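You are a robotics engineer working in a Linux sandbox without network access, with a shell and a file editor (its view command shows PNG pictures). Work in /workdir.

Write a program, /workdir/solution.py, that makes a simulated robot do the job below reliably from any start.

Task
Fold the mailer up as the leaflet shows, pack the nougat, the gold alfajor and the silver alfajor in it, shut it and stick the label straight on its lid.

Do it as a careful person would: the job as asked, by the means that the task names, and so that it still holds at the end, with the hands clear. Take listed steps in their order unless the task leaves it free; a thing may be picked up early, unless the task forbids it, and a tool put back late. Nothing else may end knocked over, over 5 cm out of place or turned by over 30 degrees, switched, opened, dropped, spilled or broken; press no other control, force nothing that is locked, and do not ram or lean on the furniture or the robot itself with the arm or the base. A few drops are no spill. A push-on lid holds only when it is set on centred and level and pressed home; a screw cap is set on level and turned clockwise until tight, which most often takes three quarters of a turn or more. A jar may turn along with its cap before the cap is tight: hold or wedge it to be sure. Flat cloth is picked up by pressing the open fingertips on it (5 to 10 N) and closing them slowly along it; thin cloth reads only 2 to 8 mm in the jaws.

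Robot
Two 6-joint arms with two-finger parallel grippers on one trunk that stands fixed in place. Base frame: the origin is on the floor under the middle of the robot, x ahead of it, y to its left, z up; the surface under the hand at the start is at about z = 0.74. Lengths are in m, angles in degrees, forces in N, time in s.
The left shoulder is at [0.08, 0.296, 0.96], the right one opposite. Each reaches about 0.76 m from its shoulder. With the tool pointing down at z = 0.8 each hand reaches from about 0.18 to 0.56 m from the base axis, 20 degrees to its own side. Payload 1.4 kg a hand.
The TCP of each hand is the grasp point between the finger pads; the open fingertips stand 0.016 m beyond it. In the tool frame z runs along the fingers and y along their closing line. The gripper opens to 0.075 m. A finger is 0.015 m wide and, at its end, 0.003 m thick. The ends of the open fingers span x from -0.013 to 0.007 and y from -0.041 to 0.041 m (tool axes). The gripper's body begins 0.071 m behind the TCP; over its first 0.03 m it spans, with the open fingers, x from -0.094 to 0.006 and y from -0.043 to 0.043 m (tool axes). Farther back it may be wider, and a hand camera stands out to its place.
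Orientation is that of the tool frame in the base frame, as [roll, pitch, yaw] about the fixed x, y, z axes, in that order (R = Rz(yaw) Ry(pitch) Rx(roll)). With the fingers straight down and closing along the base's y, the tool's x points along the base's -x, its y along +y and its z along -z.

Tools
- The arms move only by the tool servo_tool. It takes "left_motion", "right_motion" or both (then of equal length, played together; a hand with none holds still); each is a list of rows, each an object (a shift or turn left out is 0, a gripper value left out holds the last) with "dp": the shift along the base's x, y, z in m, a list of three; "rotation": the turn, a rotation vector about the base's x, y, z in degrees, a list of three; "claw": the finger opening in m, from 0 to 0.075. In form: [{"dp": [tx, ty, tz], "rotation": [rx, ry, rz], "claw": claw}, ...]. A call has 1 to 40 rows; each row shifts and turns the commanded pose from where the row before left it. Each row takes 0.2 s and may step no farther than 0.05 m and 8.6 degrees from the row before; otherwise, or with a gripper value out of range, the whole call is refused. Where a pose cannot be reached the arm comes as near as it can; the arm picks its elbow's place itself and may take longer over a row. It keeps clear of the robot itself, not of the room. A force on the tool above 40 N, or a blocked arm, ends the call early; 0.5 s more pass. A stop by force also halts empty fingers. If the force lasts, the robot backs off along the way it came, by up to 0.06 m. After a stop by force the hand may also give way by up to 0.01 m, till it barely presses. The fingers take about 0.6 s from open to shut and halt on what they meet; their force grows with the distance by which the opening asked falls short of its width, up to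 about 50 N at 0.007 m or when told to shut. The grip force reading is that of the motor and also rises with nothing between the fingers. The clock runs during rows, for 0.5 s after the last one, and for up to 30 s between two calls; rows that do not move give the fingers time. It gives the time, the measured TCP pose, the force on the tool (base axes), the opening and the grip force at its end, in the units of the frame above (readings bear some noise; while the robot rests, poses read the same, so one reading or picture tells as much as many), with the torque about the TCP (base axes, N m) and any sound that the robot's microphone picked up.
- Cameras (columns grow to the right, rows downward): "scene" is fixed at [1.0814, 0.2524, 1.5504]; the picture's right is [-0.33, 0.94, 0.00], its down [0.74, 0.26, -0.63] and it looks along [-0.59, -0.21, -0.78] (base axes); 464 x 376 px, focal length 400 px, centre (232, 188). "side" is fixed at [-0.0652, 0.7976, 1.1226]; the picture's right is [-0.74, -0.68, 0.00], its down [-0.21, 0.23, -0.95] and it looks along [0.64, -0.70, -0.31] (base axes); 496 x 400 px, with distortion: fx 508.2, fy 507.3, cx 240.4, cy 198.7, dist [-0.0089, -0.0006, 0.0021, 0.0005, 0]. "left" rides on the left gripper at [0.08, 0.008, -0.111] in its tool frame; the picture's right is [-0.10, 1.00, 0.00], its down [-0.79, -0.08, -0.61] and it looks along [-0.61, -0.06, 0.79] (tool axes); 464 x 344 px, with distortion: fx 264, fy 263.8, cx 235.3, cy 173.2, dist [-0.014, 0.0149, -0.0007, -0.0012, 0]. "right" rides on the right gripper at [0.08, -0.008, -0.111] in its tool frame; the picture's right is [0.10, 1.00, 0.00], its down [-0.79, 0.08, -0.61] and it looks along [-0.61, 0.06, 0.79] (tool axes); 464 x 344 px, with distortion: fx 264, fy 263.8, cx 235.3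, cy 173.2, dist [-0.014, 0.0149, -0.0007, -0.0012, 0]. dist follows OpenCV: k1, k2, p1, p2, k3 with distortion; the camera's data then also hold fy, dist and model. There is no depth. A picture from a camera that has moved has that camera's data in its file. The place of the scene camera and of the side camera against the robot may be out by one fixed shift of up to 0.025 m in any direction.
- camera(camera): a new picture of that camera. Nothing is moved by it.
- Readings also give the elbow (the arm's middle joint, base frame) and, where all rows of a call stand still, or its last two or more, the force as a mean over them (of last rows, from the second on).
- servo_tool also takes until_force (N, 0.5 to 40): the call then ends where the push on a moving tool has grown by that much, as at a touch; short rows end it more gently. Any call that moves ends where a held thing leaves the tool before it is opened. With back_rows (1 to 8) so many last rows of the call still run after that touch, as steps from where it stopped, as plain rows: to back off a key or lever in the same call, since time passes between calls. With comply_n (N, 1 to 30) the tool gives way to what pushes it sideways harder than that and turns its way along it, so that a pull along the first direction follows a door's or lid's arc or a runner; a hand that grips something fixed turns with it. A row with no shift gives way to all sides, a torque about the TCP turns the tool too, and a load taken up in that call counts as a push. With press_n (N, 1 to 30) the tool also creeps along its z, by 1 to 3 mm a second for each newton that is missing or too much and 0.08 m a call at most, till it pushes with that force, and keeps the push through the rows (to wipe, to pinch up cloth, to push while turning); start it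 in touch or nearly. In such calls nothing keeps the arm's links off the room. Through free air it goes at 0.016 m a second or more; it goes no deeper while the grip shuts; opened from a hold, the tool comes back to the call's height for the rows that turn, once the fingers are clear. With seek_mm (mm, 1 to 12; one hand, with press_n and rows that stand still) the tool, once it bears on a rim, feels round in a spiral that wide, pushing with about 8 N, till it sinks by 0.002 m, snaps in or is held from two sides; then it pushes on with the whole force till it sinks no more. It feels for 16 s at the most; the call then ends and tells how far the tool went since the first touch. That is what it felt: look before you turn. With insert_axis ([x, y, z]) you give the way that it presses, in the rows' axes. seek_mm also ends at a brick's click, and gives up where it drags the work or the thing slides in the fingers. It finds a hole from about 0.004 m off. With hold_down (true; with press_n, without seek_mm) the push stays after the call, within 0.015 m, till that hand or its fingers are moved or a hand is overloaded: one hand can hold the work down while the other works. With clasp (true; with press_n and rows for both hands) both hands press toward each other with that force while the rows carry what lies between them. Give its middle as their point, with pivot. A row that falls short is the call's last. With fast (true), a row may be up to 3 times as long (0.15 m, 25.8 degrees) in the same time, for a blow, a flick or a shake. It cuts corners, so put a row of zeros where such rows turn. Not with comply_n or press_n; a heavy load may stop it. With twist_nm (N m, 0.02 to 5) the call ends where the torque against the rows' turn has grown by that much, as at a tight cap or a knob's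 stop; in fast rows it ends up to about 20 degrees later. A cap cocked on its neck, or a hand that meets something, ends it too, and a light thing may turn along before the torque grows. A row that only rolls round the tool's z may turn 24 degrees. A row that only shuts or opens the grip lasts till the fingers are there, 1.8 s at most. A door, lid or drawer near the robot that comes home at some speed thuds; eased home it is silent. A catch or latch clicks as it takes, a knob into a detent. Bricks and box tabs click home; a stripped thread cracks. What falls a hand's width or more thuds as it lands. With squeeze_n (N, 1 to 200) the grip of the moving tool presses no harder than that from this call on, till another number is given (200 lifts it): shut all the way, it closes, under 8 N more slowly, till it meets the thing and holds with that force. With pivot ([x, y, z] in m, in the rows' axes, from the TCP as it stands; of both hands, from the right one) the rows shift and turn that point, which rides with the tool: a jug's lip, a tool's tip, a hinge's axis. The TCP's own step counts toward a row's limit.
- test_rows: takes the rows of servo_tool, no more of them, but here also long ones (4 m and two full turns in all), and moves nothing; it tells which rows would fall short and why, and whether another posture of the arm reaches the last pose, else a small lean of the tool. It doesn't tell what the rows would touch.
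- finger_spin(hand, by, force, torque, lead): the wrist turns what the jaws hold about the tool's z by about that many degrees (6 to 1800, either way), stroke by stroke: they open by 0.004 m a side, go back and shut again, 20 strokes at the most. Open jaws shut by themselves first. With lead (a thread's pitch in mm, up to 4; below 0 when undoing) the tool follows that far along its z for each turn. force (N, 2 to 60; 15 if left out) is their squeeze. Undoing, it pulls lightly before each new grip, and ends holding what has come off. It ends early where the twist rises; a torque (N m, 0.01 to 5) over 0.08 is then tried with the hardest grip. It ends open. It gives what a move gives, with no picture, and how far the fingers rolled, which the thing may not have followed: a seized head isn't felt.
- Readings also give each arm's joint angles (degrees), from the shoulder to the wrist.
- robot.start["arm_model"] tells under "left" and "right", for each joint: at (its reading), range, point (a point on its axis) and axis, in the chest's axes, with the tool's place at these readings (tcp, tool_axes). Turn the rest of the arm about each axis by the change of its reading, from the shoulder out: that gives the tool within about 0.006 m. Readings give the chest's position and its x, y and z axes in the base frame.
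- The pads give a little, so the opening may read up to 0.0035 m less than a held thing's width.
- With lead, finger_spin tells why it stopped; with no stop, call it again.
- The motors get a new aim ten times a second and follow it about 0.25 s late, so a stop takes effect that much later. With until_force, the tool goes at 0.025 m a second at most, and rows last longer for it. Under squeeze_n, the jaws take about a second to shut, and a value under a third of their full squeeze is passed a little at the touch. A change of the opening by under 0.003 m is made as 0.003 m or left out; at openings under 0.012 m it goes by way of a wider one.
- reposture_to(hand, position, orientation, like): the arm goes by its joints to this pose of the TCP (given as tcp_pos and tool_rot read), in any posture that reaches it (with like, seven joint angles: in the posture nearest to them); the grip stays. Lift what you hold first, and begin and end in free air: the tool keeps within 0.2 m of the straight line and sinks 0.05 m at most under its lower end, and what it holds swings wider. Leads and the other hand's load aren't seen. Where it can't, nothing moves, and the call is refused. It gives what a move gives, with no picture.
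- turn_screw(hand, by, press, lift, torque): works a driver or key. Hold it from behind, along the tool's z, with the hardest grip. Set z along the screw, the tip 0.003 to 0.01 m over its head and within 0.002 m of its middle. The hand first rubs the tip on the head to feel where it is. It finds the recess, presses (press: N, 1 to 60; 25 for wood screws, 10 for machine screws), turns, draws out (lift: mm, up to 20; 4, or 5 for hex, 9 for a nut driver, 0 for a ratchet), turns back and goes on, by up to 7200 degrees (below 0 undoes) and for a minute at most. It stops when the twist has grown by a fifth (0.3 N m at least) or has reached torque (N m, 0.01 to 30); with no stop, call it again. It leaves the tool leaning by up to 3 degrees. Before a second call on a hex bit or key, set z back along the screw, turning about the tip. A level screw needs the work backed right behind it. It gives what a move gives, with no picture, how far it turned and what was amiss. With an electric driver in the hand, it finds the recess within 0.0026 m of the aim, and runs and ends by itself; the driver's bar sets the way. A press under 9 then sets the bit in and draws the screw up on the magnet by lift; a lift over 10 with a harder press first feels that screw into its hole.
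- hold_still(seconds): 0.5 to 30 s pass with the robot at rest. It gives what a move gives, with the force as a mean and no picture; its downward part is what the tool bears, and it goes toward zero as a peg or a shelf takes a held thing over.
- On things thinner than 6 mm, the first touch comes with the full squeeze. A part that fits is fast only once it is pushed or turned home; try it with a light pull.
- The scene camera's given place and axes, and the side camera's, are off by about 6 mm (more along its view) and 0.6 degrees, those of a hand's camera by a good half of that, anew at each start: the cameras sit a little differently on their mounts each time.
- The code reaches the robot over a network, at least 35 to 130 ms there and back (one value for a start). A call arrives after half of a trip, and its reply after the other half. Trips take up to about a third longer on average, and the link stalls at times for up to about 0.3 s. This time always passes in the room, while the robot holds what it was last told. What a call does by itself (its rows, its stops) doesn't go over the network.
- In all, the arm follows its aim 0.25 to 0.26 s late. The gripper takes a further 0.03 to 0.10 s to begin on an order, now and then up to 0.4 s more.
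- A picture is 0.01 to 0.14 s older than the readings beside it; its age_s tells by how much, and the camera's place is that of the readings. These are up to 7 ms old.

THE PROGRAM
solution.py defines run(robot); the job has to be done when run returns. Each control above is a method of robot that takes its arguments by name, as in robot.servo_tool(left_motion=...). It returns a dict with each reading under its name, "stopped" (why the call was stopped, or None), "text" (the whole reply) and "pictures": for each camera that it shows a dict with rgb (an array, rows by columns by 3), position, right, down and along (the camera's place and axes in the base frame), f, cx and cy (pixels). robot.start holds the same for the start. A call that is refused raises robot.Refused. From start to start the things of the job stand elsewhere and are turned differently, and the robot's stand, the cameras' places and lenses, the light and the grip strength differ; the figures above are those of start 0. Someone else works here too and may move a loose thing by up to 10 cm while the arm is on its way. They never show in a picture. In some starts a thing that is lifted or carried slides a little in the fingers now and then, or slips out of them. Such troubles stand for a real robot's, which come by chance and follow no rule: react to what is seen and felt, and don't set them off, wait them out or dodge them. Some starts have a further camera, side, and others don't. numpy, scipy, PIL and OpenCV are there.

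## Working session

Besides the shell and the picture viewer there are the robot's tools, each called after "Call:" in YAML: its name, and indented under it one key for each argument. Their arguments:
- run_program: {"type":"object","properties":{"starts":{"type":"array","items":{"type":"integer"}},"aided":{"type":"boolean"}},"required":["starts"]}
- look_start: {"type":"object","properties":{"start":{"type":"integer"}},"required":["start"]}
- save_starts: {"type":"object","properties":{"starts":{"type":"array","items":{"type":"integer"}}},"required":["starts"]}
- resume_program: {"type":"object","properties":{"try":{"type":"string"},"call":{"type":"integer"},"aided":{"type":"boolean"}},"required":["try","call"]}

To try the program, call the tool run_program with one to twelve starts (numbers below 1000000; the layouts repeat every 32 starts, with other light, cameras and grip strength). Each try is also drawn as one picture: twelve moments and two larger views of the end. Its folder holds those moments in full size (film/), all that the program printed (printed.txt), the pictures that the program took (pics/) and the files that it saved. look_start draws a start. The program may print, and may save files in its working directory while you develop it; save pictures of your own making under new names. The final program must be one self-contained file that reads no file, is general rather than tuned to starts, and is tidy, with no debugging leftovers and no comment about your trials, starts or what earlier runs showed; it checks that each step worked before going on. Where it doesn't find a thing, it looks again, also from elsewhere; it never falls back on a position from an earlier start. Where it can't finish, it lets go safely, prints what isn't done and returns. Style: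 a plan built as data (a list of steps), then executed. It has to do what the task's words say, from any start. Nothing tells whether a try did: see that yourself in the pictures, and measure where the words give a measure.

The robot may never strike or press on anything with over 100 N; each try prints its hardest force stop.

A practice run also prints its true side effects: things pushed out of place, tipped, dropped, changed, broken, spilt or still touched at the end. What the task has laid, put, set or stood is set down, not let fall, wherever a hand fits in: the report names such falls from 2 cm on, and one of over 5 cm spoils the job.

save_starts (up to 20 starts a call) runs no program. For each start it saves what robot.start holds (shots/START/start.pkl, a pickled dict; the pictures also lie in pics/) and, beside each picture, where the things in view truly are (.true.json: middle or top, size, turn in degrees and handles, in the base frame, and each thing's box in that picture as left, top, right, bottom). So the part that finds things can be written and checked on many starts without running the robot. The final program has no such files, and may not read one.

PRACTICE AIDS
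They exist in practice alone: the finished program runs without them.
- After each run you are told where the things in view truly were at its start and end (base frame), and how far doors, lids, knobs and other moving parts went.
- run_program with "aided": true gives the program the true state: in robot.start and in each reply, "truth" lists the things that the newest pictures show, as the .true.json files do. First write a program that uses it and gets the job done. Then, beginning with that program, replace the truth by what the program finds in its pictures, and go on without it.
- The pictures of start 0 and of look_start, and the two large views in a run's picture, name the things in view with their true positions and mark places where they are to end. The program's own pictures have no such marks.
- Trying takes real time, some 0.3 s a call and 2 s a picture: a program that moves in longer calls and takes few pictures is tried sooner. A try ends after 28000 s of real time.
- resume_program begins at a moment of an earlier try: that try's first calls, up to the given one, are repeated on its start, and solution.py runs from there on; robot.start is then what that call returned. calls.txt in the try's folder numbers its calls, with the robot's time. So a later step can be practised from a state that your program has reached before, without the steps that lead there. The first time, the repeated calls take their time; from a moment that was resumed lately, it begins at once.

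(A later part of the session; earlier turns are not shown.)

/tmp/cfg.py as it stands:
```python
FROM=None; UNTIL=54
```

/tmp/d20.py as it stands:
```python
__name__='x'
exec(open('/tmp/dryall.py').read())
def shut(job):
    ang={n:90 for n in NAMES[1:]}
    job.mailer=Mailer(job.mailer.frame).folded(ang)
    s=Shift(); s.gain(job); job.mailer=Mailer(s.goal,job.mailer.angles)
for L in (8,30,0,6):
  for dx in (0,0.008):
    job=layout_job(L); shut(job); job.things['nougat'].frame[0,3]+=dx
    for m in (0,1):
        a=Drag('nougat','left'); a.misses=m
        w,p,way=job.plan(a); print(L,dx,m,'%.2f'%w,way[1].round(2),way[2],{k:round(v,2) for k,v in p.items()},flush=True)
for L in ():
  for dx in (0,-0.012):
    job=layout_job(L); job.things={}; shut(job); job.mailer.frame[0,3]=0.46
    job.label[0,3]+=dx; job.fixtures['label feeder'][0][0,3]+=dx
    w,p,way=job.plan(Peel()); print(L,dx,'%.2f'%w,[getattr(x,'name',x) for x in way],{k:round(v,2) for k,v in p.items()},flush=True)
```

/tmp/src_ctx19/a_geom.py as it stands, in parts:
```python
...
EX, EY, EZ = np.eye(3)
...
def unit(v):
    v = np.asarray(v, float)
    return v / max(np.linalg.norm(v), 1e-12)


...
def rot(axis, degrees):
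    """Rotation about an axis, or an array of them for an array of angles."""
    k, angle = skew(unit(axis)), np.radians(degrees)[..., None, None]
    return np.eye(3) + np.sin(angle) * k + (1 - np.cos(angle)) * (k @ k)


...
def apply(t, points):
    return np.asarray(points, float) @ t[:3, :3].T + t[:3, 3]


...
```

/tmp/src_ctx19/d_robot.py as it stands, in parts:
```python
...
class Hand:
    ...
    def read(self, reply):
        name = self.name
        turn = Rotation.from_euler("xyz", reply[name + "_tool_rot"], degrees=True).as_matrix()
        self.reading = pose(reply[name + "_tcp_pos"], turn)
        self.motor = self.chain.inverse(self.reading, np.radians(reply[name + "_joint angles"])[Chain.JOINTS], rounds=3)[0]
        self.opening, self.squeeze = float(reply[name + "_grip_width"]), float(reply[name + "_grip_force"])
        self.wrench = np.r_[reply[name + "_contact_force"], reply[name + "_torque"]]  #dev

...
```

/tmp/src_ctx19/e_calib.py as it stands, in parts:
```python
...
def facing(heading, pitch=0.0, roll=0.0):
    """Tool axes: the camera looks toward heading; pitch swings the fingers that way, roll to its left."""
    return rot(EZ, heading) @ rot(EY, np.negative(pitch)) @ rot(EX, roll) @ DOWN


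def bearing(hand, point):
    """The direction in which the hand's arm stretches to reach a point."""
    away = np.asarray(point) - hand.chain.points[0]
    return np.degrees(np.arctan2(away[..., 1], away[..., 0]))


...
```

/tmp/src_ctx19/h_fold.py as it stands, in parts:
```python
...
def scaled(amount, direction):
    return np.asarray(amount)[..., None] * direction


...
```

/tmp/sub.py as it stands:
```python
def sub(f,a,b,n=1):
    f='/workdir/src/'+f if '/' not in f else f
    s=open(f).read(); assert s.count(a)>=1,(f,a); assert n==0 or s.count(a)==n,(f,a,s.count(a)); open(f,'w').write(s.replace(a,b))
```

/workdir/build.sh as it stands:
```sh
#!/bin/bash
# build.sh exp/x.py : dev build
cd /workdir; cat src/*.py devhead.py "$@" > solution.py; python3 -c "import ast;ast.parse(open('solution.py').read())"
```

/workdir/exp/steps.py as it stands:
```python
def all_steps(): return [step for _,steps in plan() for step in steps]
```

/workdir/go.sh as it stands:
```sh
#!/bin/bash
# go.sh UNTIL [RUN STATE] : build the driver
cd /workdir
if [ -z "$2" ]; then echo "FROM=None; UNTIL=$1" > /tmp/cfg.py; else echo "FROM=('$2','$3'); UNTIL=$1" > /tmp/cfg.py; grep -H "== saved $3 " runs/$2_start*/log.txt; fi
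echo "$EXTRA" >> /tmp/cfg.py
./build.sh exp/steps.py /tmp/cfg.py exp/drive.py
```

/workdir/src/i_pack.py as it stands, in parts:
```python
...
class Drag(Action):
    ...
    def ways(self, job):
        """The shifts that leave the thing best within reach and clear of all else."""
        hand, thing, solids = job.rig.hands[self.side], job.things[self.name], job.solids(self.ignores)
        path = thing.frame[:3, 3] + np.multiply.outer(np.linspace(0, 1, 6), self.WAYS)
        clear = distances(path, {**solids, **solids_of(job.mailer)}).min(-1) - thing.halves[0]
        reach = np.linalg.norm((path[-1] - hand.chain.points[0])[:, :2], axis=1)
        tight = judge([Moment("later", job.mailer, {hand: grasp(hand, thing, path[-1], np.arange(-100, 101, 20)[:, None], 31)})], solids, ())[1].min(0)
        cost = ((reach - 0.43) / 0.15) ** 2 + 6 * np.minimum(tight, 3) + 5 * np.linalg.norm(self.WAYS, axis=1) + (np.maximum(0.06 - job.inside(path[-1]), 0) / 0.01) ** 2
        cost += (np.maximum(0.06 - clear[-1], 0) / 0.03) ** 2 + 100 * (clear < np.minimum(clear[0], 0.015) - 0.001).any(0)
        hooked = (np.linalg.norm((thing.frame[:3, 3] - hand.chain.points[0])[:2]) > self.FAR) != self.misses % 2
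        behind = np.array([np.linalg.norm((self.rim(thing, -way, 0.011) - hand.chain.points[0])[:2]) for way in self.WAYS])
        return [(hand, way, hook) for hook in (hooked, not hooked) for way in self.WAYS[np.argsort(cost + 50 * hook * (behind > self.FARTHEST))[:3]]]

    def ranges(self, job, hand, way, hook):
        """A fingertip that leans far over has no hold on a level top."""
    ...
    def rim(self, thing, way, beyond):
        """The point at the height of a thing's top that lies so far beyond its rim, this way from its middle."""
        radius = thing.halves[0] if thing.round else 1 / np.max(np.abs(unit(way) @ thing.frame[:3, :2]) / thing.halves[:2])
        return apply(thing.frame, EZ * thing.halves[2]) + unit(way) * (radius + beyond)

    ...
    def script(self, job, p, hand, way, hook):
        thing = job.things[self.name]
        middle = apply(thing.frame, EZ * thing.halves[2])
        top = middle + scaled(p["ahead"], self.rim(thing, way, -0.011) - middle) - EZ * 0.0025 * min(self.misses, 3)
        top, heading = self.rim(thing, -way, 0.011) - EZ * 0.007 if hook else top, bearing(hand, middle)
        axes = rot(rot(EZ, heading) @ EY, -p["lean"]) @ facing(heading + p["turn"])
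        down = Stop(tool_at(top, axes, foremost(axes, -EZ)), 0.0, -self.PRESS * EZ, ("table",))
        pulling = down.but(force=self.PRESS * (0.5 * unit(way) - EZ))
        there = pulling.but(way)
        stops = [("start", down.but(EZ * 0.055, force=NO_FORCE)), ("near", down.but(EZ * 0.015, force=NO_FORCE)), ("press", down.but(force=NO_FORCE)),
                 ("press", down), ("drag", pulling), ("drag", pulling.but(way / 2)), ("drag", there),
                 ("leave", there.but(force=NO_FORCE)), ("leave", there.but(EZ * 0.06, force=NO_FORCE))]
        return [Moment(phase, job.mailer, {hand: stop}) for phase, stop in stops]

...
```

```bash
cd /workdir && cat > /tmp/e22.py <<'EOF'
exec(open('/tmp/sub.py').read())
sub('i_pack.py','''        behind = np.array([np.linalg.norm((self.rim(thing, -way, 0.011) - hand.chain.points[0])[:2]) for way in self.WAYS])
        return [(hand, way, hook) for hook in (hooked, not hooked) for way in self.WAYS[np.argsort(cost + 50 * hook * (behind > self.FARTHEST))[:3]]]
''','''        behind = np.array([np.linalg.norm((self.rim(thing, -way, 0.011) - hand.chain.points[0])[:2]) for way in self.WAYS])
        best, sideways = np.argsort(cost)[:3], np.argsort(cost + 50 * (behind > self.FARTHEST))[:2]
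        return [(hand, self.WAYS[k], hook) for hook in (hooked, not hooked) for k in dict.fromkeys([*best, *sideways] if hook else best)]
''')
sub('i_pack.py','''        return apply(thing.frame, EZ * thing.halves[2]) + unit(way) * (radius + beyond)''','''        return apply(thing.frame, EZ * thing.halves[2]) + scaled(radius + beyond, unit(way))''')
sub('i_pack.py','''        top = middle + scaled(p["ahead"], self.rim(thing, way, -0.011) - middle) - EZ * 0.0025 * min(self.misses, 3)
        top, heading = self.rim(thing, -way, 0.011) - EZ * 0.007 if hook else top, bearing(hand, middle)
        axes = rot(rot(EZ, heading) @ EY, -p["lean"]) @ facing(heading + p["turn"])
''','''        if hook:
            top = self.rim(thing, -way, 0.011 - 0.005 * p["ahead"]) - EZ * 0.007
        else:
            top = middle + scaled(p["ahead"], self.rim(thing, way, -0.011) - middle) - EZ * 0.0025 * min(self.misses, 3)
        axes = rot(rot(EZ, bearing(hand, middle)) @ EY, -p["lean"]) @ facing(bearing(hand, middle) + p["turn"])
''')
EOF
python3 /tmp/e22.py; grep -n "scaled" src/h_fold.py | head -3; ./go.sh 54; time python3 /tmp/d20.py 2>&1 | sed 's/np.float64//g'
```

```text
31:def scaled(amount, direction):
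197:        pivot = apply(mailer.frame, CREASE_POINT[i] + scaled(along, np.abs(np.cross(out, EZ))) + out * (reach + spare - opening) + EZ * CARD / 2)
281:            foot = anchor + scaled((tool[..., :3, 3] - anchor) @ axis, axis)
8 0 0 0.03 [-0.09 -0.15  0.  ] True {'turn': (-96.34), 'lean': (58.4), 'ahead': (0.02)}
8 0 1 0.07 [-0.17  0.    0.  ] False {'turn': (100.0), 'lean': (43.0), 'ahead': (0.65)}
8 0.008 0 0.14 [-0.09 -0.15  0.  ] True {'turn': (-90.02), 'lean': (64.0), 'ahead': (0.29)}
8 0.008 1 0.11 [-0.17  0.    0.  ] False {'turn': (100.0), 'lean': (43.0), 'ahead': (0.89)}
30 0 0 0.63 [-0.12  0.    0.  ] True {'turn': (-95.92), 'lean': (64.0), 'ahead': (1.0)}
30 0 1 0.63 [-0.12  0.    0.  ] True {'turn': (-95.89), 'lean': (64.0), 'ahead': (1.0)}
30 0.008 0 0.00 [-0.01 -0.04  0.  ] True {'turn': (-100.0), 'lean': (54.92), 'ahead': (0.0)}
30 0.008 1 0.00 [-0.01 -0.04  0.  ] True {'turn': (-100.0), 'lean': (54.89), 'ahead': (0.0)}
0 0 0 0.00 [-0.16 -0.04  0.  ] True {'turn': (-100.0), 'lean': (46.75), 'ahead': (0.0)}
0 0 1 0.00 [-0.16 -0.04  0.  ] False {'turn': (-89.0), 'lean': (35.0), 'ahead': (0.0)}
0 0.008 0 0.00 [-0.16 -0.04  0.  ] True {'turn': (-100.0), 'lean': (49.74), 'ahead': (0.0)}
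0 0.008 1 0.00 [-0.16 -0.04  0.  ] False {'turn': (-93.84), 'lean': (35.0), 'ahead': (0.0)}
6 0 0 0.00 [-0.16  0.04  0.  ] True {'turn': (100.0), 'lean': (44.34), 'ahead': (0.0)}
6 0 1 0.00 [-0.16  0.04  0.  ] False {'turn': (100.0), 'lean': (36.13), 'ahead': (0.0)}
6 0.008 0 0.00 [-0.16  0.04  0.  ] True {'turn': (100.0), 'lean': (47.14), 'ahead': (0.0)}
6 0.008 1 0.01 [-0.16  0.04  0.  ] False {'turn': (-100.0), 'lean': (38.2), 'ahead': (0.0)}
real	0m14.106s
user	0m13.885s
sys	0m0.423s
```

```bash
cd /workdir && EXTRA='def plan(): return [("a",[Calibrate(),Survey()]),("b",[Slide(),Calibrate()]),("c",[Drag("nougat","left")]),("d",[Inspect(),Peel()])]
def stand_clear(job): pass' ./go.sh 7
```

```text
(no output)
```

Call:
run_program:
  starts: [8,40,72,30,62,23,55,87,19]
  aided: true

```text
start 8: the program ran to its end; ended at 216 s after 140 calls; force stops 0; side effects: sb box on the floor; sb label is still touched; sb box right dust is still touched; sb box right inner is still touched; picture: runs/079_start8/film.png
truly, at the start (base frame, m): mailer middle [0.458, 0.077, 0.741], turned -70.0 degrees; nougat middle [0.787, 0.314, 0.748], turned -1.0 degrees; mailer inside top [0.462, 0.079, 0.743], turned -70.0 degrees; gold alfajor middle [0.354, -0.145, 0.749], turned -60.0 degrees; silver alfajor middle [0.351, -0.232, 0.749], turned 104.0 degrees; label middle [0.519, -0.279, 0.815], turned -121.0 degrees; mailer right front ear middle [0.41, -0.051, 0.741], turned to -0.0 degrees (shut 90.0, open 0.0); mailer right inner wall middle [0.527, -0.109, 0.741], turned to 0.0 degrees (shut 90.0, open 0.0); mailer right wall top middle [0.513, -0.073, 0.741], turned to 0.0 degrees (shut 90.0, open 0.0); mailer right outer wall middle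 [0.499, -0.035, 0.741], turned to -0.0 degrees (shut 90.0, open 0.0); label feeder middle [0.553, -0.3, 0.777], turned -121.0 degrees; mailer front wall middle [0.373, 0.046, 0.741], turned to -0.0 degrees (shut 90.0, open 0.0); mailer left inner wall middle [0.389, 0.264, 0.741], turned to 0.0 degrees (shut 90.0, open 0.0); mailer right back ear middle [0.577, 0.011, 0.741], turned to 0.0 degrees (shut 90.0, open 0.0); mailer left wall top middle [0.403, 0.227, 0.741], turned to 0.0 degrees (shut 90.0, open 0.0); mailer left front ear middle [0.338, 0.144, 0.741], turned to -0.0 degrees (shut 90.0, open 0.0)
truly, at the end (base frame, m): mailer middle [0.233, 0.225, 0.044], turned -102.0 degrees; nougat middle [0.542, 0.206, 0.748], turned -1.0 degrees; gold alfajor middle [0.354, -0.145, 0.749], turned -60.0 degrees; silver alfajor middle [0.351, -0.232, 0.749], turned 104.0 degrees; label middle [0.501, -0.272, 0.876], turned -117.0 degrees; label feeder middle [0.554, -0.3, 0.777], turned -121.0 degrees; leaflet middle [0.769, -0.24, 0.873], turned -90.0 degrees; soda charger middle [0.45, -0.655, 0.78], turned -90.0 degrees
truly, parts that move: mailer right front ear turns from 90 (shut) to 0 (open) degrees: -0 at the start, -0 to -0 on the way, 0 at the end; mailer right inner wall turns from 90 (shut) to 0 (open) degrees: 0 at the start, 0 to 0 on the way, 0 at the end; mailer right wall top turns from 90 (shut) to 0 (open) degrees: 0 at the start, 0 to 0 on the way, 0 at the end; mailer right outer wall turns from 90 (shut) to 0 (open) degrees: -0 at the start, -0 to -0 on the way, -0 at the end; mailer front wall turns from 90 (shut) to 0 (open) degrees: -0 at the start, -0 to 0.1 on the way, 0.1 at the end; mailer left inner wall turns from 90 (shut) to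 0 (open) degrees: 0 at the start, 0 to 0 on the way, 0 at the end; mailer right back ear turns from 90 (shut) to 0 (open) degrees: 0 at the start, 0 to 0 on the way, 0 at the end; mailer left wall top turns from 90 (shut) to 0 (open) degrees: 0 at the start, 0 to 0 on the way, 0 at the end
reached 7 sim 216 real 248 cpu 23

start 40: the program ran to its end; ended at 272 s after 177 calls; force stops 0; side effects: sb box on the floor; sb label is still touched; picture: runs/079_start40/film.png
truly, at the start (base frame, m): mailer middle [0.458, 0.077, 0.741], turned -70.0 degrees; nougat middle [0.787, 0.314, 0.748], turned -1.0 degrees; mailer inside top [0.462, 0.079, 0.743], turned -70.0 degrees; gold alfajor middle [0.354, -0.145, 0.749], turned -60.0 degrees; silver alfajor middle [0.351, -0.232, 0.749], turned 104.0 degrees; label middle [0.519, -0.279, 0.815], turned -121.0 degrees; mailer left front ear middle [0.338, 0.144, 0.741], turned to -0.0 degrees (shut 90.0, open 0.0); mailer front wall middle [0.373, 0.046, 0.741], turned to -0.0 degrees (shut 90.0, open 0.0); mailer left outer wall middle [0.417, 0.19, 0.741], turned to -0.0 degrees (shut 90.0, open 0.0); mailer left wall top middle [0.403, 0.227, 0.741], turned to 0.0 degrees (shut 90.0, open 0.0); mailer left inner wall middle [0.389, 0.264, 0.741], turned to 0.0 degrees (shut 90.0, open 0.0); mailer right front ear middle [0.41, -0.051, 0.741], turned to -0.0 degrees (shut 90.0, open 0.0); mailer left back ear middle [0.506, 0.206, 0.741], turned to 0.0 degrees (shut 90.0, open 0.0); mailer back wall middle [0.543, 0.109, 0.741], turned to -0.0 degrees (shut 90.0, open 0.0); mailer right outer wall middle [0.499, -0.035, 0.741], turned to -0.0 degrees (shut 90.0, open 0.0); mailer right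 wall top middle [0.513, -0.073, 0.741], turned to 0.0 degrees (shut 90.0, open 0.0)
truly, at the end (base frame, m): mailer middle [0.14, 0.372, 0.023], turned -63.0 degrees; nougat middle [0.54, 0.202, 0.748], turned 5.0 degrees; gold alfajor middle [0.354, -0.145, 0.749], turned -60.0 degrees; silver alfajor middle [0.351, -0.232, 0.749], turned 104.0 degrees; label middle [0.504, -0.272, 0.876], turned -118.0 degrees; label feeder middle [0.554, -0.3, 0.777], turned -121.0 degrees; leaflet middle [0.769, -0.24, 0.873], turned -90.0 degrees; soda charger middle [0.45, -0.655, 0.78], turned -90.0 degrees
truly, parts that move: mailer left front ear turns from 90 (shut) to 0 (open) degrees: -0 at the start, -0 to -0 on the way, 0 at the end; mailer front wall turns from 90 (shut) to 0 (open) degrees: -0 at the start, -0 to 0.1 on the way, 0.1 at the end; mailer left outer wall turns from 90 (shut) to 0 (open) degrees: -0 at the start, -0 to -0 on the way, -0 at the end; mailer left wall top turns from 90 (shut) to 0 (open) degrees: 0 at the start, 0 to 0 on the way, 0 at the end; mailer left inner wall turns from 90 (shut) to 0 (open) degrees: 0 at the start, 0 to 0 on the way, 0 at the end; mailer right front ear turns from 90 (shut) to 0 (open) degrees: -0 at the start, -0 to -0 on the way, 0 at the end; mailer left back ear turns from 90 (shut) to 0 (open) degrees: 0 at the start, 0 to 0.2 on the way, 0.2 at the end; mailer back wall turns from 90 (shut) to 0 (open) degrees: -0 at the start, -1.5 to -0 on the way, -1.5 at the end
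reached 7 sim 272 real 301 cpu 31

start 72: the program ran to its end; ended at 301 s after 196 calls; force stops 0; side effects: sb box on the floor; sb label is still touched; sb box right dust is still touched; picture: runs/079_start72/film.png
truly, at the start (base frame, m): mailer middle [0.458, 0.077, 0.741], turned -70.0 degrees; nougat middle [0.787, 0.314, 0.748], turned -1.0 degrees; mailer inside top [0.462, 0.079, 0.743], turned -70.0 degrees; gold alfajor middle [0.354, -0.145, 0.749], turned -60.0 degrees; silver alfajor middle [0.351, -0.232, 0.749], turned 104.0 degrees; label middle [0.519, -0.279, 0.815], turned -121.0 degrees; mailer right front ear middle [0.41, -0.051, 0.741], turned to -0.0 degrees (shut 90.0, open 0.0); mailer right inner wall middle [0.527, -0.109, 0.741], turned to 0.0 degrees (shut 90.0, open 0.0); label feeder middle [0.553, -0.3, 0.777], turned -121.0 degrees; mailer right wall top middle [0.513, -0.073, 0.741], turned to 0.0 degrees (shut 90.0, open 0.0); mailer right outer wall middle [0.499, -0.035, 0.741], turned to -0.0 degrees (shut 90.0, open 0.0); mailer front wall middle [0.373, 0.046, 0.741], turned to -0.0 degrees (shut 90.0, open 0.0); mailer left inner wall middle [0.389, 0.264, 0.741], turned to 0.0 degrees (shut 90.0, open 0.0); mailer left wall top middle [0.403, 0.227, 0.741], turned to 0.0 degrees (shut 90.0, open 0.0); mailer right back ear middle [0.577, 0.011, 0.741], turned to 0.0 degrees (shut 90.0, open 0.0); mailer left front ear middle [0.338, 0.144, 0.741], turned to -0.0 degrees (shut 90.0, open 0.0)
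truly, at the end (base frame, m): mailer middle [0.285, 0.189, 0.058], turned -77.0 degrees; nougat middle [0.545, 0.202, 0.748], turned 2.0 degrees; gold alfajor middle [0.354, -0.145, 0.749], turned -60.0 degrees; silver alfajor middle [0.351, -0.232, 0.749], turned 104.0 degrees; label middle [0.501, -0.272, 0.872], turned -117.0 degrees; label feeder middle [0.554, -0.3, 0.777], turned -121.0 degrees; leaflet middle [0.769, -0.24, 0.873], turned -90.0 degrees; soda charger middle [0.45, -0.655, 0.78], turned -90.0 degrees; steel spout middle [0.341, -0.675, 0.764], turned -90.0 degrees
truly, parts that move: mailer right front ear turns from 90 (shut) to 0 (open) degrees: -0 at the start, -0 to -0 on the way, 0 at the end; mailer right inner wall turns from 90 (shut) to 0 (open) degrees: 0 at the start, 0 to 0 on the way, 0 at the end; mailer right wall top turns from 90 (shut) to 0 (open) degrees: 0 at the start, 0 to 0 on the way, 0 at the end; mailer right outer wall turns from 90 (shut) to 0 (open) degrees: -0 at the start, -0.5 to -0 on the way, -0.5 at the end; mailer front wall turns from 90 (shut) to 0 (open) degrees: -0 at the start, -0 to 0.1 on the way, 0.1 at the end; mailer left inner wall turns from 90 (shut) to 0 (open) degrees: 0 at the start, 0 to 0 on the way, -0 at the end; mailer left wall top turns from 90 (shut) to 0 (open) degrees: 0 at the start, 0 to 0 on the way, 0 at the end; mailer right back ear turns from 90 (shut) to 0 (open) degrees: 0 at the start, 0 to 0 on the way, 0 at the end
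reached 7 sim 301 real 340 cpu 36

start 30: the program ran to its end; ended at 234 s after 155 calls; force stops 0; side effects: sb box on the floor; sb label is still touched; picture: runs/079_start30/film.png
truly, at the start (base frame, m): mailer middle [0.463, -0.04, 0.741], turned -62.0 degrees; nougat middle [0.772, 0.15, 0.748], turned 73.0 degrees; mailer inside top [0.467, -0.038, 0.743], turned -62.0 degrees; gold alfajor middle [0.402, -0.321, 0.749], turned -95.0 degrees; silver alfajor middle [0.513, -0.478, 0.749], turned 34.0 degrees; label middle [0.563, -0.32, 0.815], turned -107.0 degrees; mailer left front ear middle [0.336, 0.01, 0.741], turned to -0.0 degrees (shut 90.0, open 0.0); mailer left wall top middle [0.388, 0.101, 0.741], turned to 0.0 degrees (shut 90.0, open 0.0); mailer left outer wall middle [0.407, 0.066, 0.741], turned to -0.0 degrees (shut 90.0, open 0.0); mailer left inner wall middle [0.37, 0.136, 0.741], turned to 0.0 degrees (shut 90.0, open 0.0); mailer front wall middle [0.384, -0.082, 0.741], turned to -0.0 degrees (shut 90.0, open 0.0); mailer left back ear middle [0.493, 0.094, 0.741], turned to 0.0 degrees (shut 90.0, open 0.0); mailer right front ear middle [0.434, -0.174, 0.741], turned to -0.0 degrees (shut 90.0, open 0.0); mailer back wall middle [0.543, 0.003, 0.741], turned to -0.0 degrees (shut 90.0, open 0.0); mailer right outer wall middle [0.52, -0.146, 0.741], turned to -0.0 degrees (shut 90.0, open 0.0); mailer left lid wing middle [0.575, 0.132, 0.741], turned to 0.0 degrees (shut 90.0, open 0.0)
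truly, at the end (base frame, m): mailer middle [0.174, 0.347, 0.024], turned -72.0 degrees; nougat middle [0.544, 0.213, 0.748], turned 94.0 degrees; gold alfajor middle [0.402, -0.321, 0.749], turned -95.0 degrees; silver alfajor middle [0.513, -0.478, 0.749], turned 34.0 degrees; label middle [0.545, -0.313, 0.879], turned -104.0 degrees; label feeder middle [0.602, -0.331, 0.777], turned -107.0 degrees; leaflet middle [0.809, -0.325, 0.873], turned -94.0 degrees
truly, parts that move: mailer left front ear turns from 90 (shut) to 0 (open) degrees: -0 at the start, -0 to -0 on the way, 0 at the end; mailer left wall top turns from 90 (shut) to 0 (open) degrees: 0 at the start, 0 to 0 on the way, 0 at the end; mailer left outer wall turns from 90 (shut) to 0 (open) degrees: -0 at the start, -0.2 to -0 on the way, -0.2 at the end; mailer left inner wall turns from 90 (shut) to 0 (open) degrees: 0 at the start, 0 to 0 on the way, 0 at the end; mailer front wall turns from 90 (shut) to 0 (open) degrees: -0 at the start, -0 to 0.1 on the way, 0.1 at the end; mailer left back ear turns from 90 (shut) to 0 (open) degrees: 0 at the start, 0 to 0.1 on the way, 0.1 at the end; mailer right front ear turns from 90 (shut) to 0 (open) degrees: -0 at the start, -0 to 0.2 on the way, 0.2 at the end; mailer back wall turns from 90 (shut) to 0 (open) degrees: -0 at the start, -1.6 to -0 on the way, -1.6 at the end
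reached 7 sim 234 real 259 cpu 25

start 62: the program ran to its end; ended at 237 s after 155 calls; force stops 0; side effects: sb box on the floor; sb label is still touched; picture: runs/079_start62/film.png
truly, at the start (base frame, m): mailer middle [0.463, -0.04, 0.741], turned -62.0 degrees; nougat middle [0.772, 0.15, 0.748], turned 73.0 degrees; mailer inside top [0.467, -0.038, 0.743], turned -62.0 degrees; gold alfajor middle [0.402, -0.321, 0.749], turned -95.0 degrees; silver alfajor middle [0.513, -0.478, 0.749], turned 34.0 degrees; label middle [0.563, -0.32, 0.815], turned -107.0 degrees; mailer left front ear middle [0.336, 0.01, 0.741], turned to -0.0 degrees (shut 90.0, open 0.0); mailer left wall top middle [0.388, 0.101, 0.741], turned to 0.0 degrees (shut 90.0, open 0.0); mailer left outer wall middle [0.407, 0.066, 0.741], turned to -0.0 degrees (shut 90.0, open 0.0); mailer left inner wall middle [0.37, 0.136, 0.741], turned to 0.0 degrees (shut 90.0, open 0.0); mailer front wall middle [0.384, -0.082, 0.741], turned to -0.0 degrees (shut 90.0, open 0.0); mailer right front ear middle [0.434, -0.174, 0.741], turned to -0.0 degrees (shut 90.0, open 0.0); label feeder middle [0.602, -0.331, 0.777], turned -107.0 degrees; mailer left back ear middle [0.493, 0.094, 0.741], turned to 0.0 degrees (shut 90.0, open 0.0); mailer right inner wall middle [0.557, -0.216, 0.741], turned to 0.0 degrees (shut 90.0, open 0.0); mailer right wall top middle [0.539, -0.181, 0.741], turned to 0.0 degrees (shut 90.0, open 0.0)
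truly, at the end (base frame, m): mailer middle [0.066, 0.432, 0.002], turned -63.0 degrees; nougat middle [0.548, 0.212, 0.748], turned 98.0 degrees; mailer inside top [0.063, 0.43, 0.0], turned -63.0 degrees; gold alfajor middle [0.402, -0.321, 0.749], turned -95.0 degrees; silver alfajor middle [0.513, -0.478, 0.749], turned 34.0 degrees; label middle [0.547, -0.315, 0.88], turned -106.0 degrees; label feeder middle [0.602, -0.331, 0.777], turned -107.0 degrees; leaflet middle [0.809, -0.325, 0.873], turned -94.0 degrees
truly, parts that move: mailer left front ear turns from 90 (shut) to 0 (open) degrees: -0 at the start, -0 to -0 on the way, 0 at the end; mailer left wall top turns from 90 (shut) to 0 (open) degrees: 0 at the start, 0 to 0 on the way, -0 at the end; mailer left outer wall turns from 90 (shut) to 0 (open) degrees: -0 at the start, -0.9 to -0 on the way, -0.9 at the end; mailer left inner wall turns from 90 (shut) to 0 (open) degrees: 0 at the start, 0 to 0 on the way, 0 at the end; mailer front wall turns from 90 (shut) to 0 (open) degrees: -0 at the start, -0 to 0.1 on the way, 0.1 at the end; mailer right front ear turns from 90 (shut) to 0 (open) degrees: -0 at the start, -0 to -0 on the way, 0 at the end; mailer left back ear turns from 90 (shut) to 0 (open) degrees: 0 at the start, 0 to 0.2 on the way, 0.1 at the end; mailer right inner wall turns from 90 (shut) to 0 (open) degrees: 0 at the start, 0 to 0 on the way, 0 at the end
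reached 7 sim 236 real 261 cpu 25

start 23: the program ran to its end; ended at 222 s after 157 calls; force stops 0; side effects: none; picture: runs/079_start23/film.png
truly, at the start (base frame, m): mailer middle [0.327, 0.048, 0.741], turned -93.0 degrees; nougat middle [0.598, 0.192, 0.748], turned 104.0 degrees; mailer inside top [0.331, 0.048, 0.743], turned -93.0 degrees; gold alfajor middle [0.266, -0.229, 0.749], turned -15.0 degrees; silver alfajor middle [0.409, -0.44, 0.749], turned -127.0 degrees; label middle [0.36, -0.267, 0.815], turned -71.0 degrees; label feeder middle [0.398, -0.254, 0.777], turned -71.0 degrees; mailer right inner wall middle [0.318, -0.151, 0.741], turned to 0.0 degrees (shut 90.0, open 0.0); mailer right wall top middle [0.32, -0.112, 0.741], turned to 0.0 degrees (shut 90.0, open 0.0); mailer right outer wall middle [0.322, -0.072, 0.741], turned to -0.0 degrees (shut 90.0, open 0.0); mailer front wall middle [0.237, 0.052, 0.741], turned to -0.0 degrees (shut 90.0, open 0.0); mailer left front ear middle [0.243, 0.156, 0.741], turned to -0.0 degrees (shut 90.0, open 0.0); mailer right back ear middle [0.412, -0.06, 0.741], turned to 0.0 degrees (shut 90.0, open 0.0); mailer left outer wall middle [0.333, 0.168, 0.741], turned to -0.0 degrees (shut 90.0, open 0.0); mailer right front ear middle [0.234, -0.052, 0.741], turned to -0.0 degrees (shut 90.0, open 0.0); mailer left wall top middle [0.335, 0.208, 0.741], turned to 0.0 degrees (shut 90.0, open 0.0)
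truly, at the end (base frame, m): mailer middle [0.359, 0.073, 0.741], turned -94.0 degrees; nougat middle [0.598, 0.192, 0.748], turned 104.0 degrees; mailer inside top [0.363, 0.073, 0.743], turned -94.0 degrees; gold alfajor middle [0.266, -0.229, 0.749], turned -15.0 degrees; silver alfajor middle [0.409, -0.44, 0.749], turned -127.0 degrees; label middle [0.302, -0.279, 0.74], turned -78.0 degrees; label feeder middle [0.399, -0.254, 0.777], turned -72.0 degrees; mailer left inner wall middle [0.372, 0.272, 0.742], turned to 0.0 degrees (shut 90.0, open 0.0); mailer left wall top middle [0.37, 0.233, 0.742], turned to 0.0 degrees (shut 90.0, open 0.0); mailer left front ear middle [0.277, 0.183, 0.742], turned to 0.0 degrees (shut 90.0, open 0.0); mailer left outer wall middle [0.367, 0.193, 0.742], turned to 0.0 degrees (shut 90.0, open 0.0); mailer right inner wall middle [0.345, -0.126, 0.742], turned to 0.0 degrees (shut 90.0, open 0.0); mailer left back ear middle [0.455, 0.171, 0.742], turned to 0.0 degrees (shut 90.0, open 0.0); mailer right wall top middle [0.348, -0.086, 0.742], turned to 0.0 degrees (shut 90.0, open 0.0); mailer front wall middle [0.269, 0.079, 0.742], turned to 0.1 degrees (shut 90.0, open 0.0); mailer right outer wall middle [0.35, -0.047, 0.742], turned to 0.0 degrees (shut 90.0, open 0.0)
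truly, parts that move: mailer right inner wall turns from 90 (shut) to 0 (open) degrees: 0 at the start, 0 to 0 on the way, 0 at the end; mailer right wall top turns from 90 (shut) to 0 (open) degrees: 0 at the start, 0 to 0 on the way, 0 at the end; mailer right outer wall turns from 90 (shut) to 0 (open) degrees: -0 at the start, -0 to -0 on the way, 0 at the end; mailer front wall turns from 90 (shut) to 0 (open) degrees: -0 at the start, -0 to 0.1 on the way, 0.1 at the end; mailer left front ear turns from 90 (shut) to 0 (open) degrees: -0 at the start, -0 to -0 on the way, 0 at the end; mailer right back ear turns from 90 (shut) to 0 (open) degrees: 0 at the start, 0 to 0.1 on the way, 0.1 at the end; mailer left outer wall turns from 90 (shut) to 0 (open) degrees: -0 at the start, -0 to -0 on the way, 0 at the end; mailer right front ear turns from 90 (shut) to 0 (open) degrees: -0 at the start, -0 to -0 on the way, 0 at the end
UNFINISHED 6 Peel the label is not to be seen
UNFINISHED 6 Peel the label is not to be seen
UNFINISHED 6 Peel the hands cannot get at it
UNFINISHED 6 Peel the hands cannot get at it
reached 6 sim 204 real 255 cpu 45

start 55: the program ran to its end; ended at 108 s after 75 calls; force stops 0; side effects: sb label is still touched; picture: runs/079_start55/film.png
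truly, at the start (base frame, m): mailer middle [0.327, 0.048, 0.741], turned -93.0 degrees; nougat middle [0.598, 0.192, 0.748], turned 104.0 degrees; mailer inside top [0.331, 0.048, 0.743], turned -93.0 degrees; gold alfajor middle [0.266, -0.229, 0.749], turned -15.0 degrees; silver alfajor middle [0.409, -0.44, 0.749], turned -127.0 degrees; label middle [0.36, -0.267, 0.815], turned -71.0 degrees; mailer left outer wall middle [0.333, 0.168, 0.741], turned to -0.0 degrees (shut 90.0, open 0.0); mailer front wall middle [0.237, 0.052, 0.741], turned to -0.0 degrees (shut 90.0, open 0.0); mailer back wall middle [0.418, 0.044, 0.741], turned to -0.0 degrees (shut 90.0, open 0.0); mailer left front ear middle [0.243, 0.156, 0.741], turned to -0.0 degrees (shut 90.0, open 0.0); mailer left back ear middle [0.421, 0.148, 0.741], turned to 0.0 degrees (shut 90.0, open 0.0); mailer left wall top middle [0.335, 0.208, 0.741], turned to 0.0 degrees (shut 90.0, open 0.0); mailer right outer wall middle [0.322, -0.072, 0.741], turned to -0.0 degrees (shut 90.0, open 0.0); mailer right front ear middle [0.234, -0.052, 0.741], turned to -0.0 degrees (shut 90.0, open 0.0); mailer left inner wall middle [0.336, 0.247, 0.741], turned to 0.0 degrees (shut 90.0, open 0.0); mailer right back ear middle [0.412, -0.06, 0.741], turned to 0.0 degrees (shut 90.0, open 0.0)
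truly, at the end (base frame, m): mailer middle [0.36, 0.074, 0.741], turned -93.0 degrees; nougat middle [0.598, 0.192, 0.748], turned 104.0 degrees; mailer inside top [0.364, 0.074, 0.743], turned -93.0 degrees; gold alfajor middle [0.266, -0.229, 0.749], turned -15.0 degrees; silver alfajor middle [0.409, -0.44, 0.749], turned -127.0 degrees; label middle [0.345, -0.271, 0.883], turned -71.0 degrees; label feeder middle [0.398, -0.254, 0.777], turned -71.0 degrees; mailer right inner wall middle [0.348, -0.124, 0.742], turned to -0.0 degrees (shut 90.0, open 0.0); mailer right wall top middle [0.351, -0.085, 0.742], turned to 0.0 degrees (shut 90.0, open 0.0); mailer right outer wall middle [0.353, -0.046, 0.742], turned to 0.0 degrees (shut 90.0, open 0.0); mailer left inner wall middle [0.372, 0.273, 0.742], turned to 0.0 degrees (shut 90.0, open 0.0); mailer left wall top middle [0.37, 0.234, 0.742], turned to 0.0 degrees (shut 90.0, open 0.0); mailer right front ear middle [0.265, -0.024, 0.742], turned to 0.1 degrees (shut 90.0, open 0.0); mailer left front ear middle [0.278, 0.183, 0.742], turned to 0.0 degrees (shut 90.0, open 0.0); mailer left outer wall middle [0.367, 0.194, 0.742], turned to 0.0 degrees (shut 90.0, open 0.0); mailer right back ear middle [0.443, -0.035, 0.742], turned to 0.0 degrees (shut 90.0, open 0.0)
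truly, parts that move: mailer left outer wall turns from 90 (shut) to 0 (open) degrees: -0 at the start, -0 to -0 on the way, 0 at the end; mailer front wall turns from 90 (shut) to 0 (open) degrees: -0 at the start, -0 to -0 on the way, 0 at the end; mailer back wall turns from 90 (shut) to 0 (open) degrees: -0 at the start, -0 to -0 on the way, -0 at the end; mailer left front ear turns from 90 (shut) to 0 (open) degrees: -0 at the start, -0 to -0 on the way, 0 at the end; mailer left back ear turns from 90 (shut) to 0 (open) degrees: 0 at the start, 0 to 0 on the way, 0 at the end; mailer left wall top turns from 90 (shut) to 0 (open) degrees: 0 at the start, 0 to 0 on the way, 0 at the end; mailer right outer wall turns from 90 (shut) to 0 (open) degrees: -0 at the start, -0 to -0 on the way, 0 at the end; mailer right front ear turns from 90 (shut) to 0 (open) degrees: -0 at the start, -0 to 0.1 on the way, 0.1 at the end
reached 7 sim 108 real 123 cpu 17

start 87: the program ran to its end; ended at 336 s after 210 calls; force stops 3, the hardest at 40 N; side effects: sb label is still touched; picture: runs/079_start87/film.png
truly, at the start (base frame, m): mailer middle [0.327, 0.048, 0.741], turned -93.0 degrees; nougat middle [0.598, 0.192, 0.748], turned 104.0 degrees; mailer inside top [0.331, 0.048, 0.743], turned -93.0 degrees; gold alfajor middle [0.266, -0.229, 0.749], turned -15.0 degrees; silver alfajor middle [0.409, -0.44, 0.749], turned -127.0 degrees; label middle [0.36, -0.267, 0.815], turned -71.0 degrees; mailer front wall middle [0.237, 0.052, 0.741], turned to -0.0 degrees (shut 90.0, open 0.0); mailer left front ear middle [0.243, 0.156, 0.741], turned to -0.0 degrees (shut 90.0, open 0.0); mailer right front ear middle [0.234, -0.052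, 0.741], turned to -0.0 degrees (shut 90.0, open 0.0); mailer left outer wall middle [0.333, 0.168, 0.741], turned to -0.0 degrees (shut 90.0, open 0.0); mailer right outer wall middle [0.322, -0.072, 0.741], turned to -0.0 degrees (shut 90.0, open 0.0); mailer back wall middle [0.418, 0.044, 0.741], turned to -0.0 degrees (shut 90.0, open 0.0); mailer left wall top middle [0.335, 0.208, 0.741], turned to 0.0 degrees (shut 90.0, open 0.0); mailer right wall top middle [0.32, -0.112, 0.741], turned to 0.0 degrees (shut 90.0, open 0.0); mailer left back ear middle [0.421, 0.148, 0.741], turned to 0.0 degrees (shut 90.0, open 0.0); mailer right back ear middle [0.412, -0.06, 0.741], turned to 0.0 degrees (shut 90.0, open 0.0)
truly, at the end (base frame, m): mailer middle [0.358, 0.089, 0.741], turned -97.0 degrees; nougat middle [0.598, 0.192, 0.748], turned 104.0 degrees; mailer inside top [0.362, 0.089, 0.743], turned -97.0 degrees; gold alfajor middle [0.266, -0.229, 0.749], turned -15.0 degrees; silver alfajor middle [0.409, -0.44, 0.749], turned -127.0 degrees; label middle [0.342, -0.279, 0.865], turned -63.0 degrees; label feeder middle [0.398, -0.257, 0.777], turned -69.0 degrees; mailer right inner wall middle [0.335, -0.108, 0.742], turned to 0.0 degrees (shut 90.0, open 0.0); mailer right wall top middle [0.339, -0.07, 0.742], turned to 0.0 degrees (shut 90.0, open 0.0); mailer left inner wall middle [0.381, 0.287, 0.742], turned to 0.0 degrees (shut 90.0, open 0.0); mailer left wall top middle [0.377, 0.248, 0.742], turned to 0.0 degrees (shut 90.0, open 0.0); mailer left front ear middle [0.282, 0.203, 0.742], turned to 0.0 degrees (shut 90.0, open 0.0); mailer left outer wall middle [0.372, 0.208, 0.742], turned to 0.0 degrees (shut 90.0, open 0.0); mailer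 right outer wall middle [0.344, -0.03, 0.742], turned to 0.0 degrees (shut 90.0, open 0.0); mailer right back ear middle [0.434, -0.024, 0.742], turned to 0.0 degrees (shut 90.0, open 0.0); mailer right front ear middle [0.257, -0.004, 0.742], turned to 0.0 degrees (shut 90.0, open 0.0)
truly, parts that move: mailer front wall turns from 90 (shut) to 0 (open) degrees: -0 at the start, -0 to 0.1 on the way, 0.1 at the end; mailer left front ear turns from 90 (shut) to 0 (open) degrees: -0 at the start, -0 to -0 on the way, 0 at the end; mailer right front ear turns from 90 (shut) to 0 (open) degrees: -0 at the start, -0 to -0 on the way, 0 at the end; mailer left outer wall turns from 90 (shut) to 0 (open) degrees: -0 at the start, -0 to -0 on the way, 0 at the end; mailer right outer wall turns from 90 (shut) to 0 (open) degrees: -0 at the start, -0 to -0 on the way, 0 at the end; mailer back wall turns from 90 (shut) to 0 (open) degrees: -0 at the start, -0 to -0 on the way, -0 at the end; mailer left wall top turns from 90 (shut) to 0 (open) degrees: 0 at the start, 0 to 0 on the way, 0 at the end; mailer right wall top turns from 90 (shut) to 0 (open) degrees: 0 at the start, 0 to 0 on the way, 0 at the end
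UNFINISHED 6 Peel the hands cannot get at it
UNFINISHED 6 Peel the step Peel did not work
reached 7 sim 336 real 352 cpu 61

start 19: the program ran to its end; ended at 259 s after 173 calls; force stops 0; side effects: sb label is still touched; picture: runs/079_start19/film.png
truly, at the start (base frame, m): mailer middle [0.289, 0.106, 0.741], turned -79.0 degrees; nougat middle [0.718, 0.239, 0.748], turned 51.0 degrees; mailer inside top [0.293, 0.107, 0.743], turned -79.0 degrees; gold alfajor middle [0.238, -0.167, 0.749], turned 155.0 degrees; silver alfajor middle [0.351, -0.365, 0.749], turned 113.0 degrees; label middle [0.414, -0.235, 0.815], turned -89.0 degrees; label feeder middle [0.455, -0.235, 0.777], turned -89.0 degrees; mailer right inner wall middle [0.328, -0.089, 0.741], turned to 0.0 degrees (shut 90.0, open 0.0); mailer right wall top middle [0.32, -0.051, 0.741], turned to 0.0 degrees (shut 90.0, open 0.0); mailer front wall middle [0.2, 0.088, 0.741], turned to -0.0 degrees (shut 90.0, open 0.0); mailer right outer wall middle [0.312, -0.012, 0.741], turned to -0.0 degrees (shut 90.0, open 0.0); mailer right front ear middle [0.222, -0.013, 0.741], turned to -0.0 degrees (shut 90.0, open 0.0); mailer back wall middle [0.378, 0.124, 0.741], turned to -0.0 degrees (shut 90.0, open 0.0); mailer left front ear middle [0.181, 0.191, 0.741], turned to -0.0 degrees (shut 90.0, open 0.0); mailer left outer wall middle [0.266, 0.224, 0.741], turned to -0.0 degrees (shut 90.0, open 0.0); mailer right back ear middle [0.396, 0.021, 0.741], turned to 0.0 degrees (shut 90.0, open 0.0)
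truly, at the end (base frame, m): mailer middle [0.303, 0.123, 0.742], turned -90.0 degrees; nougat middle [0.53, 0.251, 0.748], turned 110.0 degrees; mailer inside top [0.307, 0.122, 0.743], turned -90.0 degrees; gold alfajor middle [0.238, -0.167, 0.749], turned 155.0 degrees; silver alfajor middle [0.351, -0.365, 0.749], turned 113.0 degrees; label middle [0.398, -0.239, 0.863], turned -99.0 degrees; label feeder middle [0.455, -0.237, 0.777], turned -88.0 degrees; mailer right inner wall middle [0.302, -0.077, 0.742], turned to 0.0 degrees (shut 90.0, open 0.0); mailer right wall top middle [0.302, -0.037, 0.742], turned to 0.0 degrees (shut 90.0, open 0.0); mailer left inner wall middle [0.304, 0.322, 0.742], turned to 0.0 degrees (shut 90.0, open 0.0); mailer left wall top middle [0.304, 0.282, 0.742], turned to 0.0 degrees (shut 90.0, open 0.0); mailer right outer wall middle [0.302, 0.003, 0.742], turned to -0.0 degrees (shut 90.0, open 0.0); mailer left outer wall middle [0.304, 0.243, 0.742], turned to -0.0 degrees (shut 90.0, open 0.0); mailer right back ear middle [0.392, 0.018, 0.742], turned to 0.2 degrees (shut 90.0, open 0.0); mailer left front ear middle [0.215, 0.227, 0.742], turned to 0.0 degrees (shut 90.0, open 0.0); mailer left back ear middle [0.393, 0.226, 0.742], turned to 0.1 degrees (shut 90.0, open 0.0)
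truly, parts that move: mailer right inner wall turns from 90 (shut) to 0 (open) degrees: 0 at the start, 0 to 0 on the way, 0 at the end; mailer right wall top turns from 90 (shut) to 0 (open) degrees: 0 at the start, 0 to 0 on the way, 0 at the end; mailer front wall turns from 90 (shut) to 0 (open) degrees: -0 at the start, -0 to 0.1 on the way, 0.1 at the end; mailer right outer wall turns from 90 (shut) to 0 (open) degrees: -0 at the start, -0 to -0 on the way, -0 at the end; mailer right front ear turns from 90 (shut) to 0 (open) degrees: -0 at the start, -0 to -0 on the way, 0 at the end; mailer back wall turns from 90 (shut) to 0 (open) degrees: -0 at the start, -0 to -0 on the way, -0 at the end; mailer left front ear turns from 90 (shut) to 0 (open) degrees: -0 at the start, -0 to -0 on the way, 0 at the end; mailer left outer wall turns from 90 (shut) to 0 (open) degrees: -0 at the start, -0 to -0 on the way, -0 at the end
reached 7 sim 258 real 281 cpu 31
```

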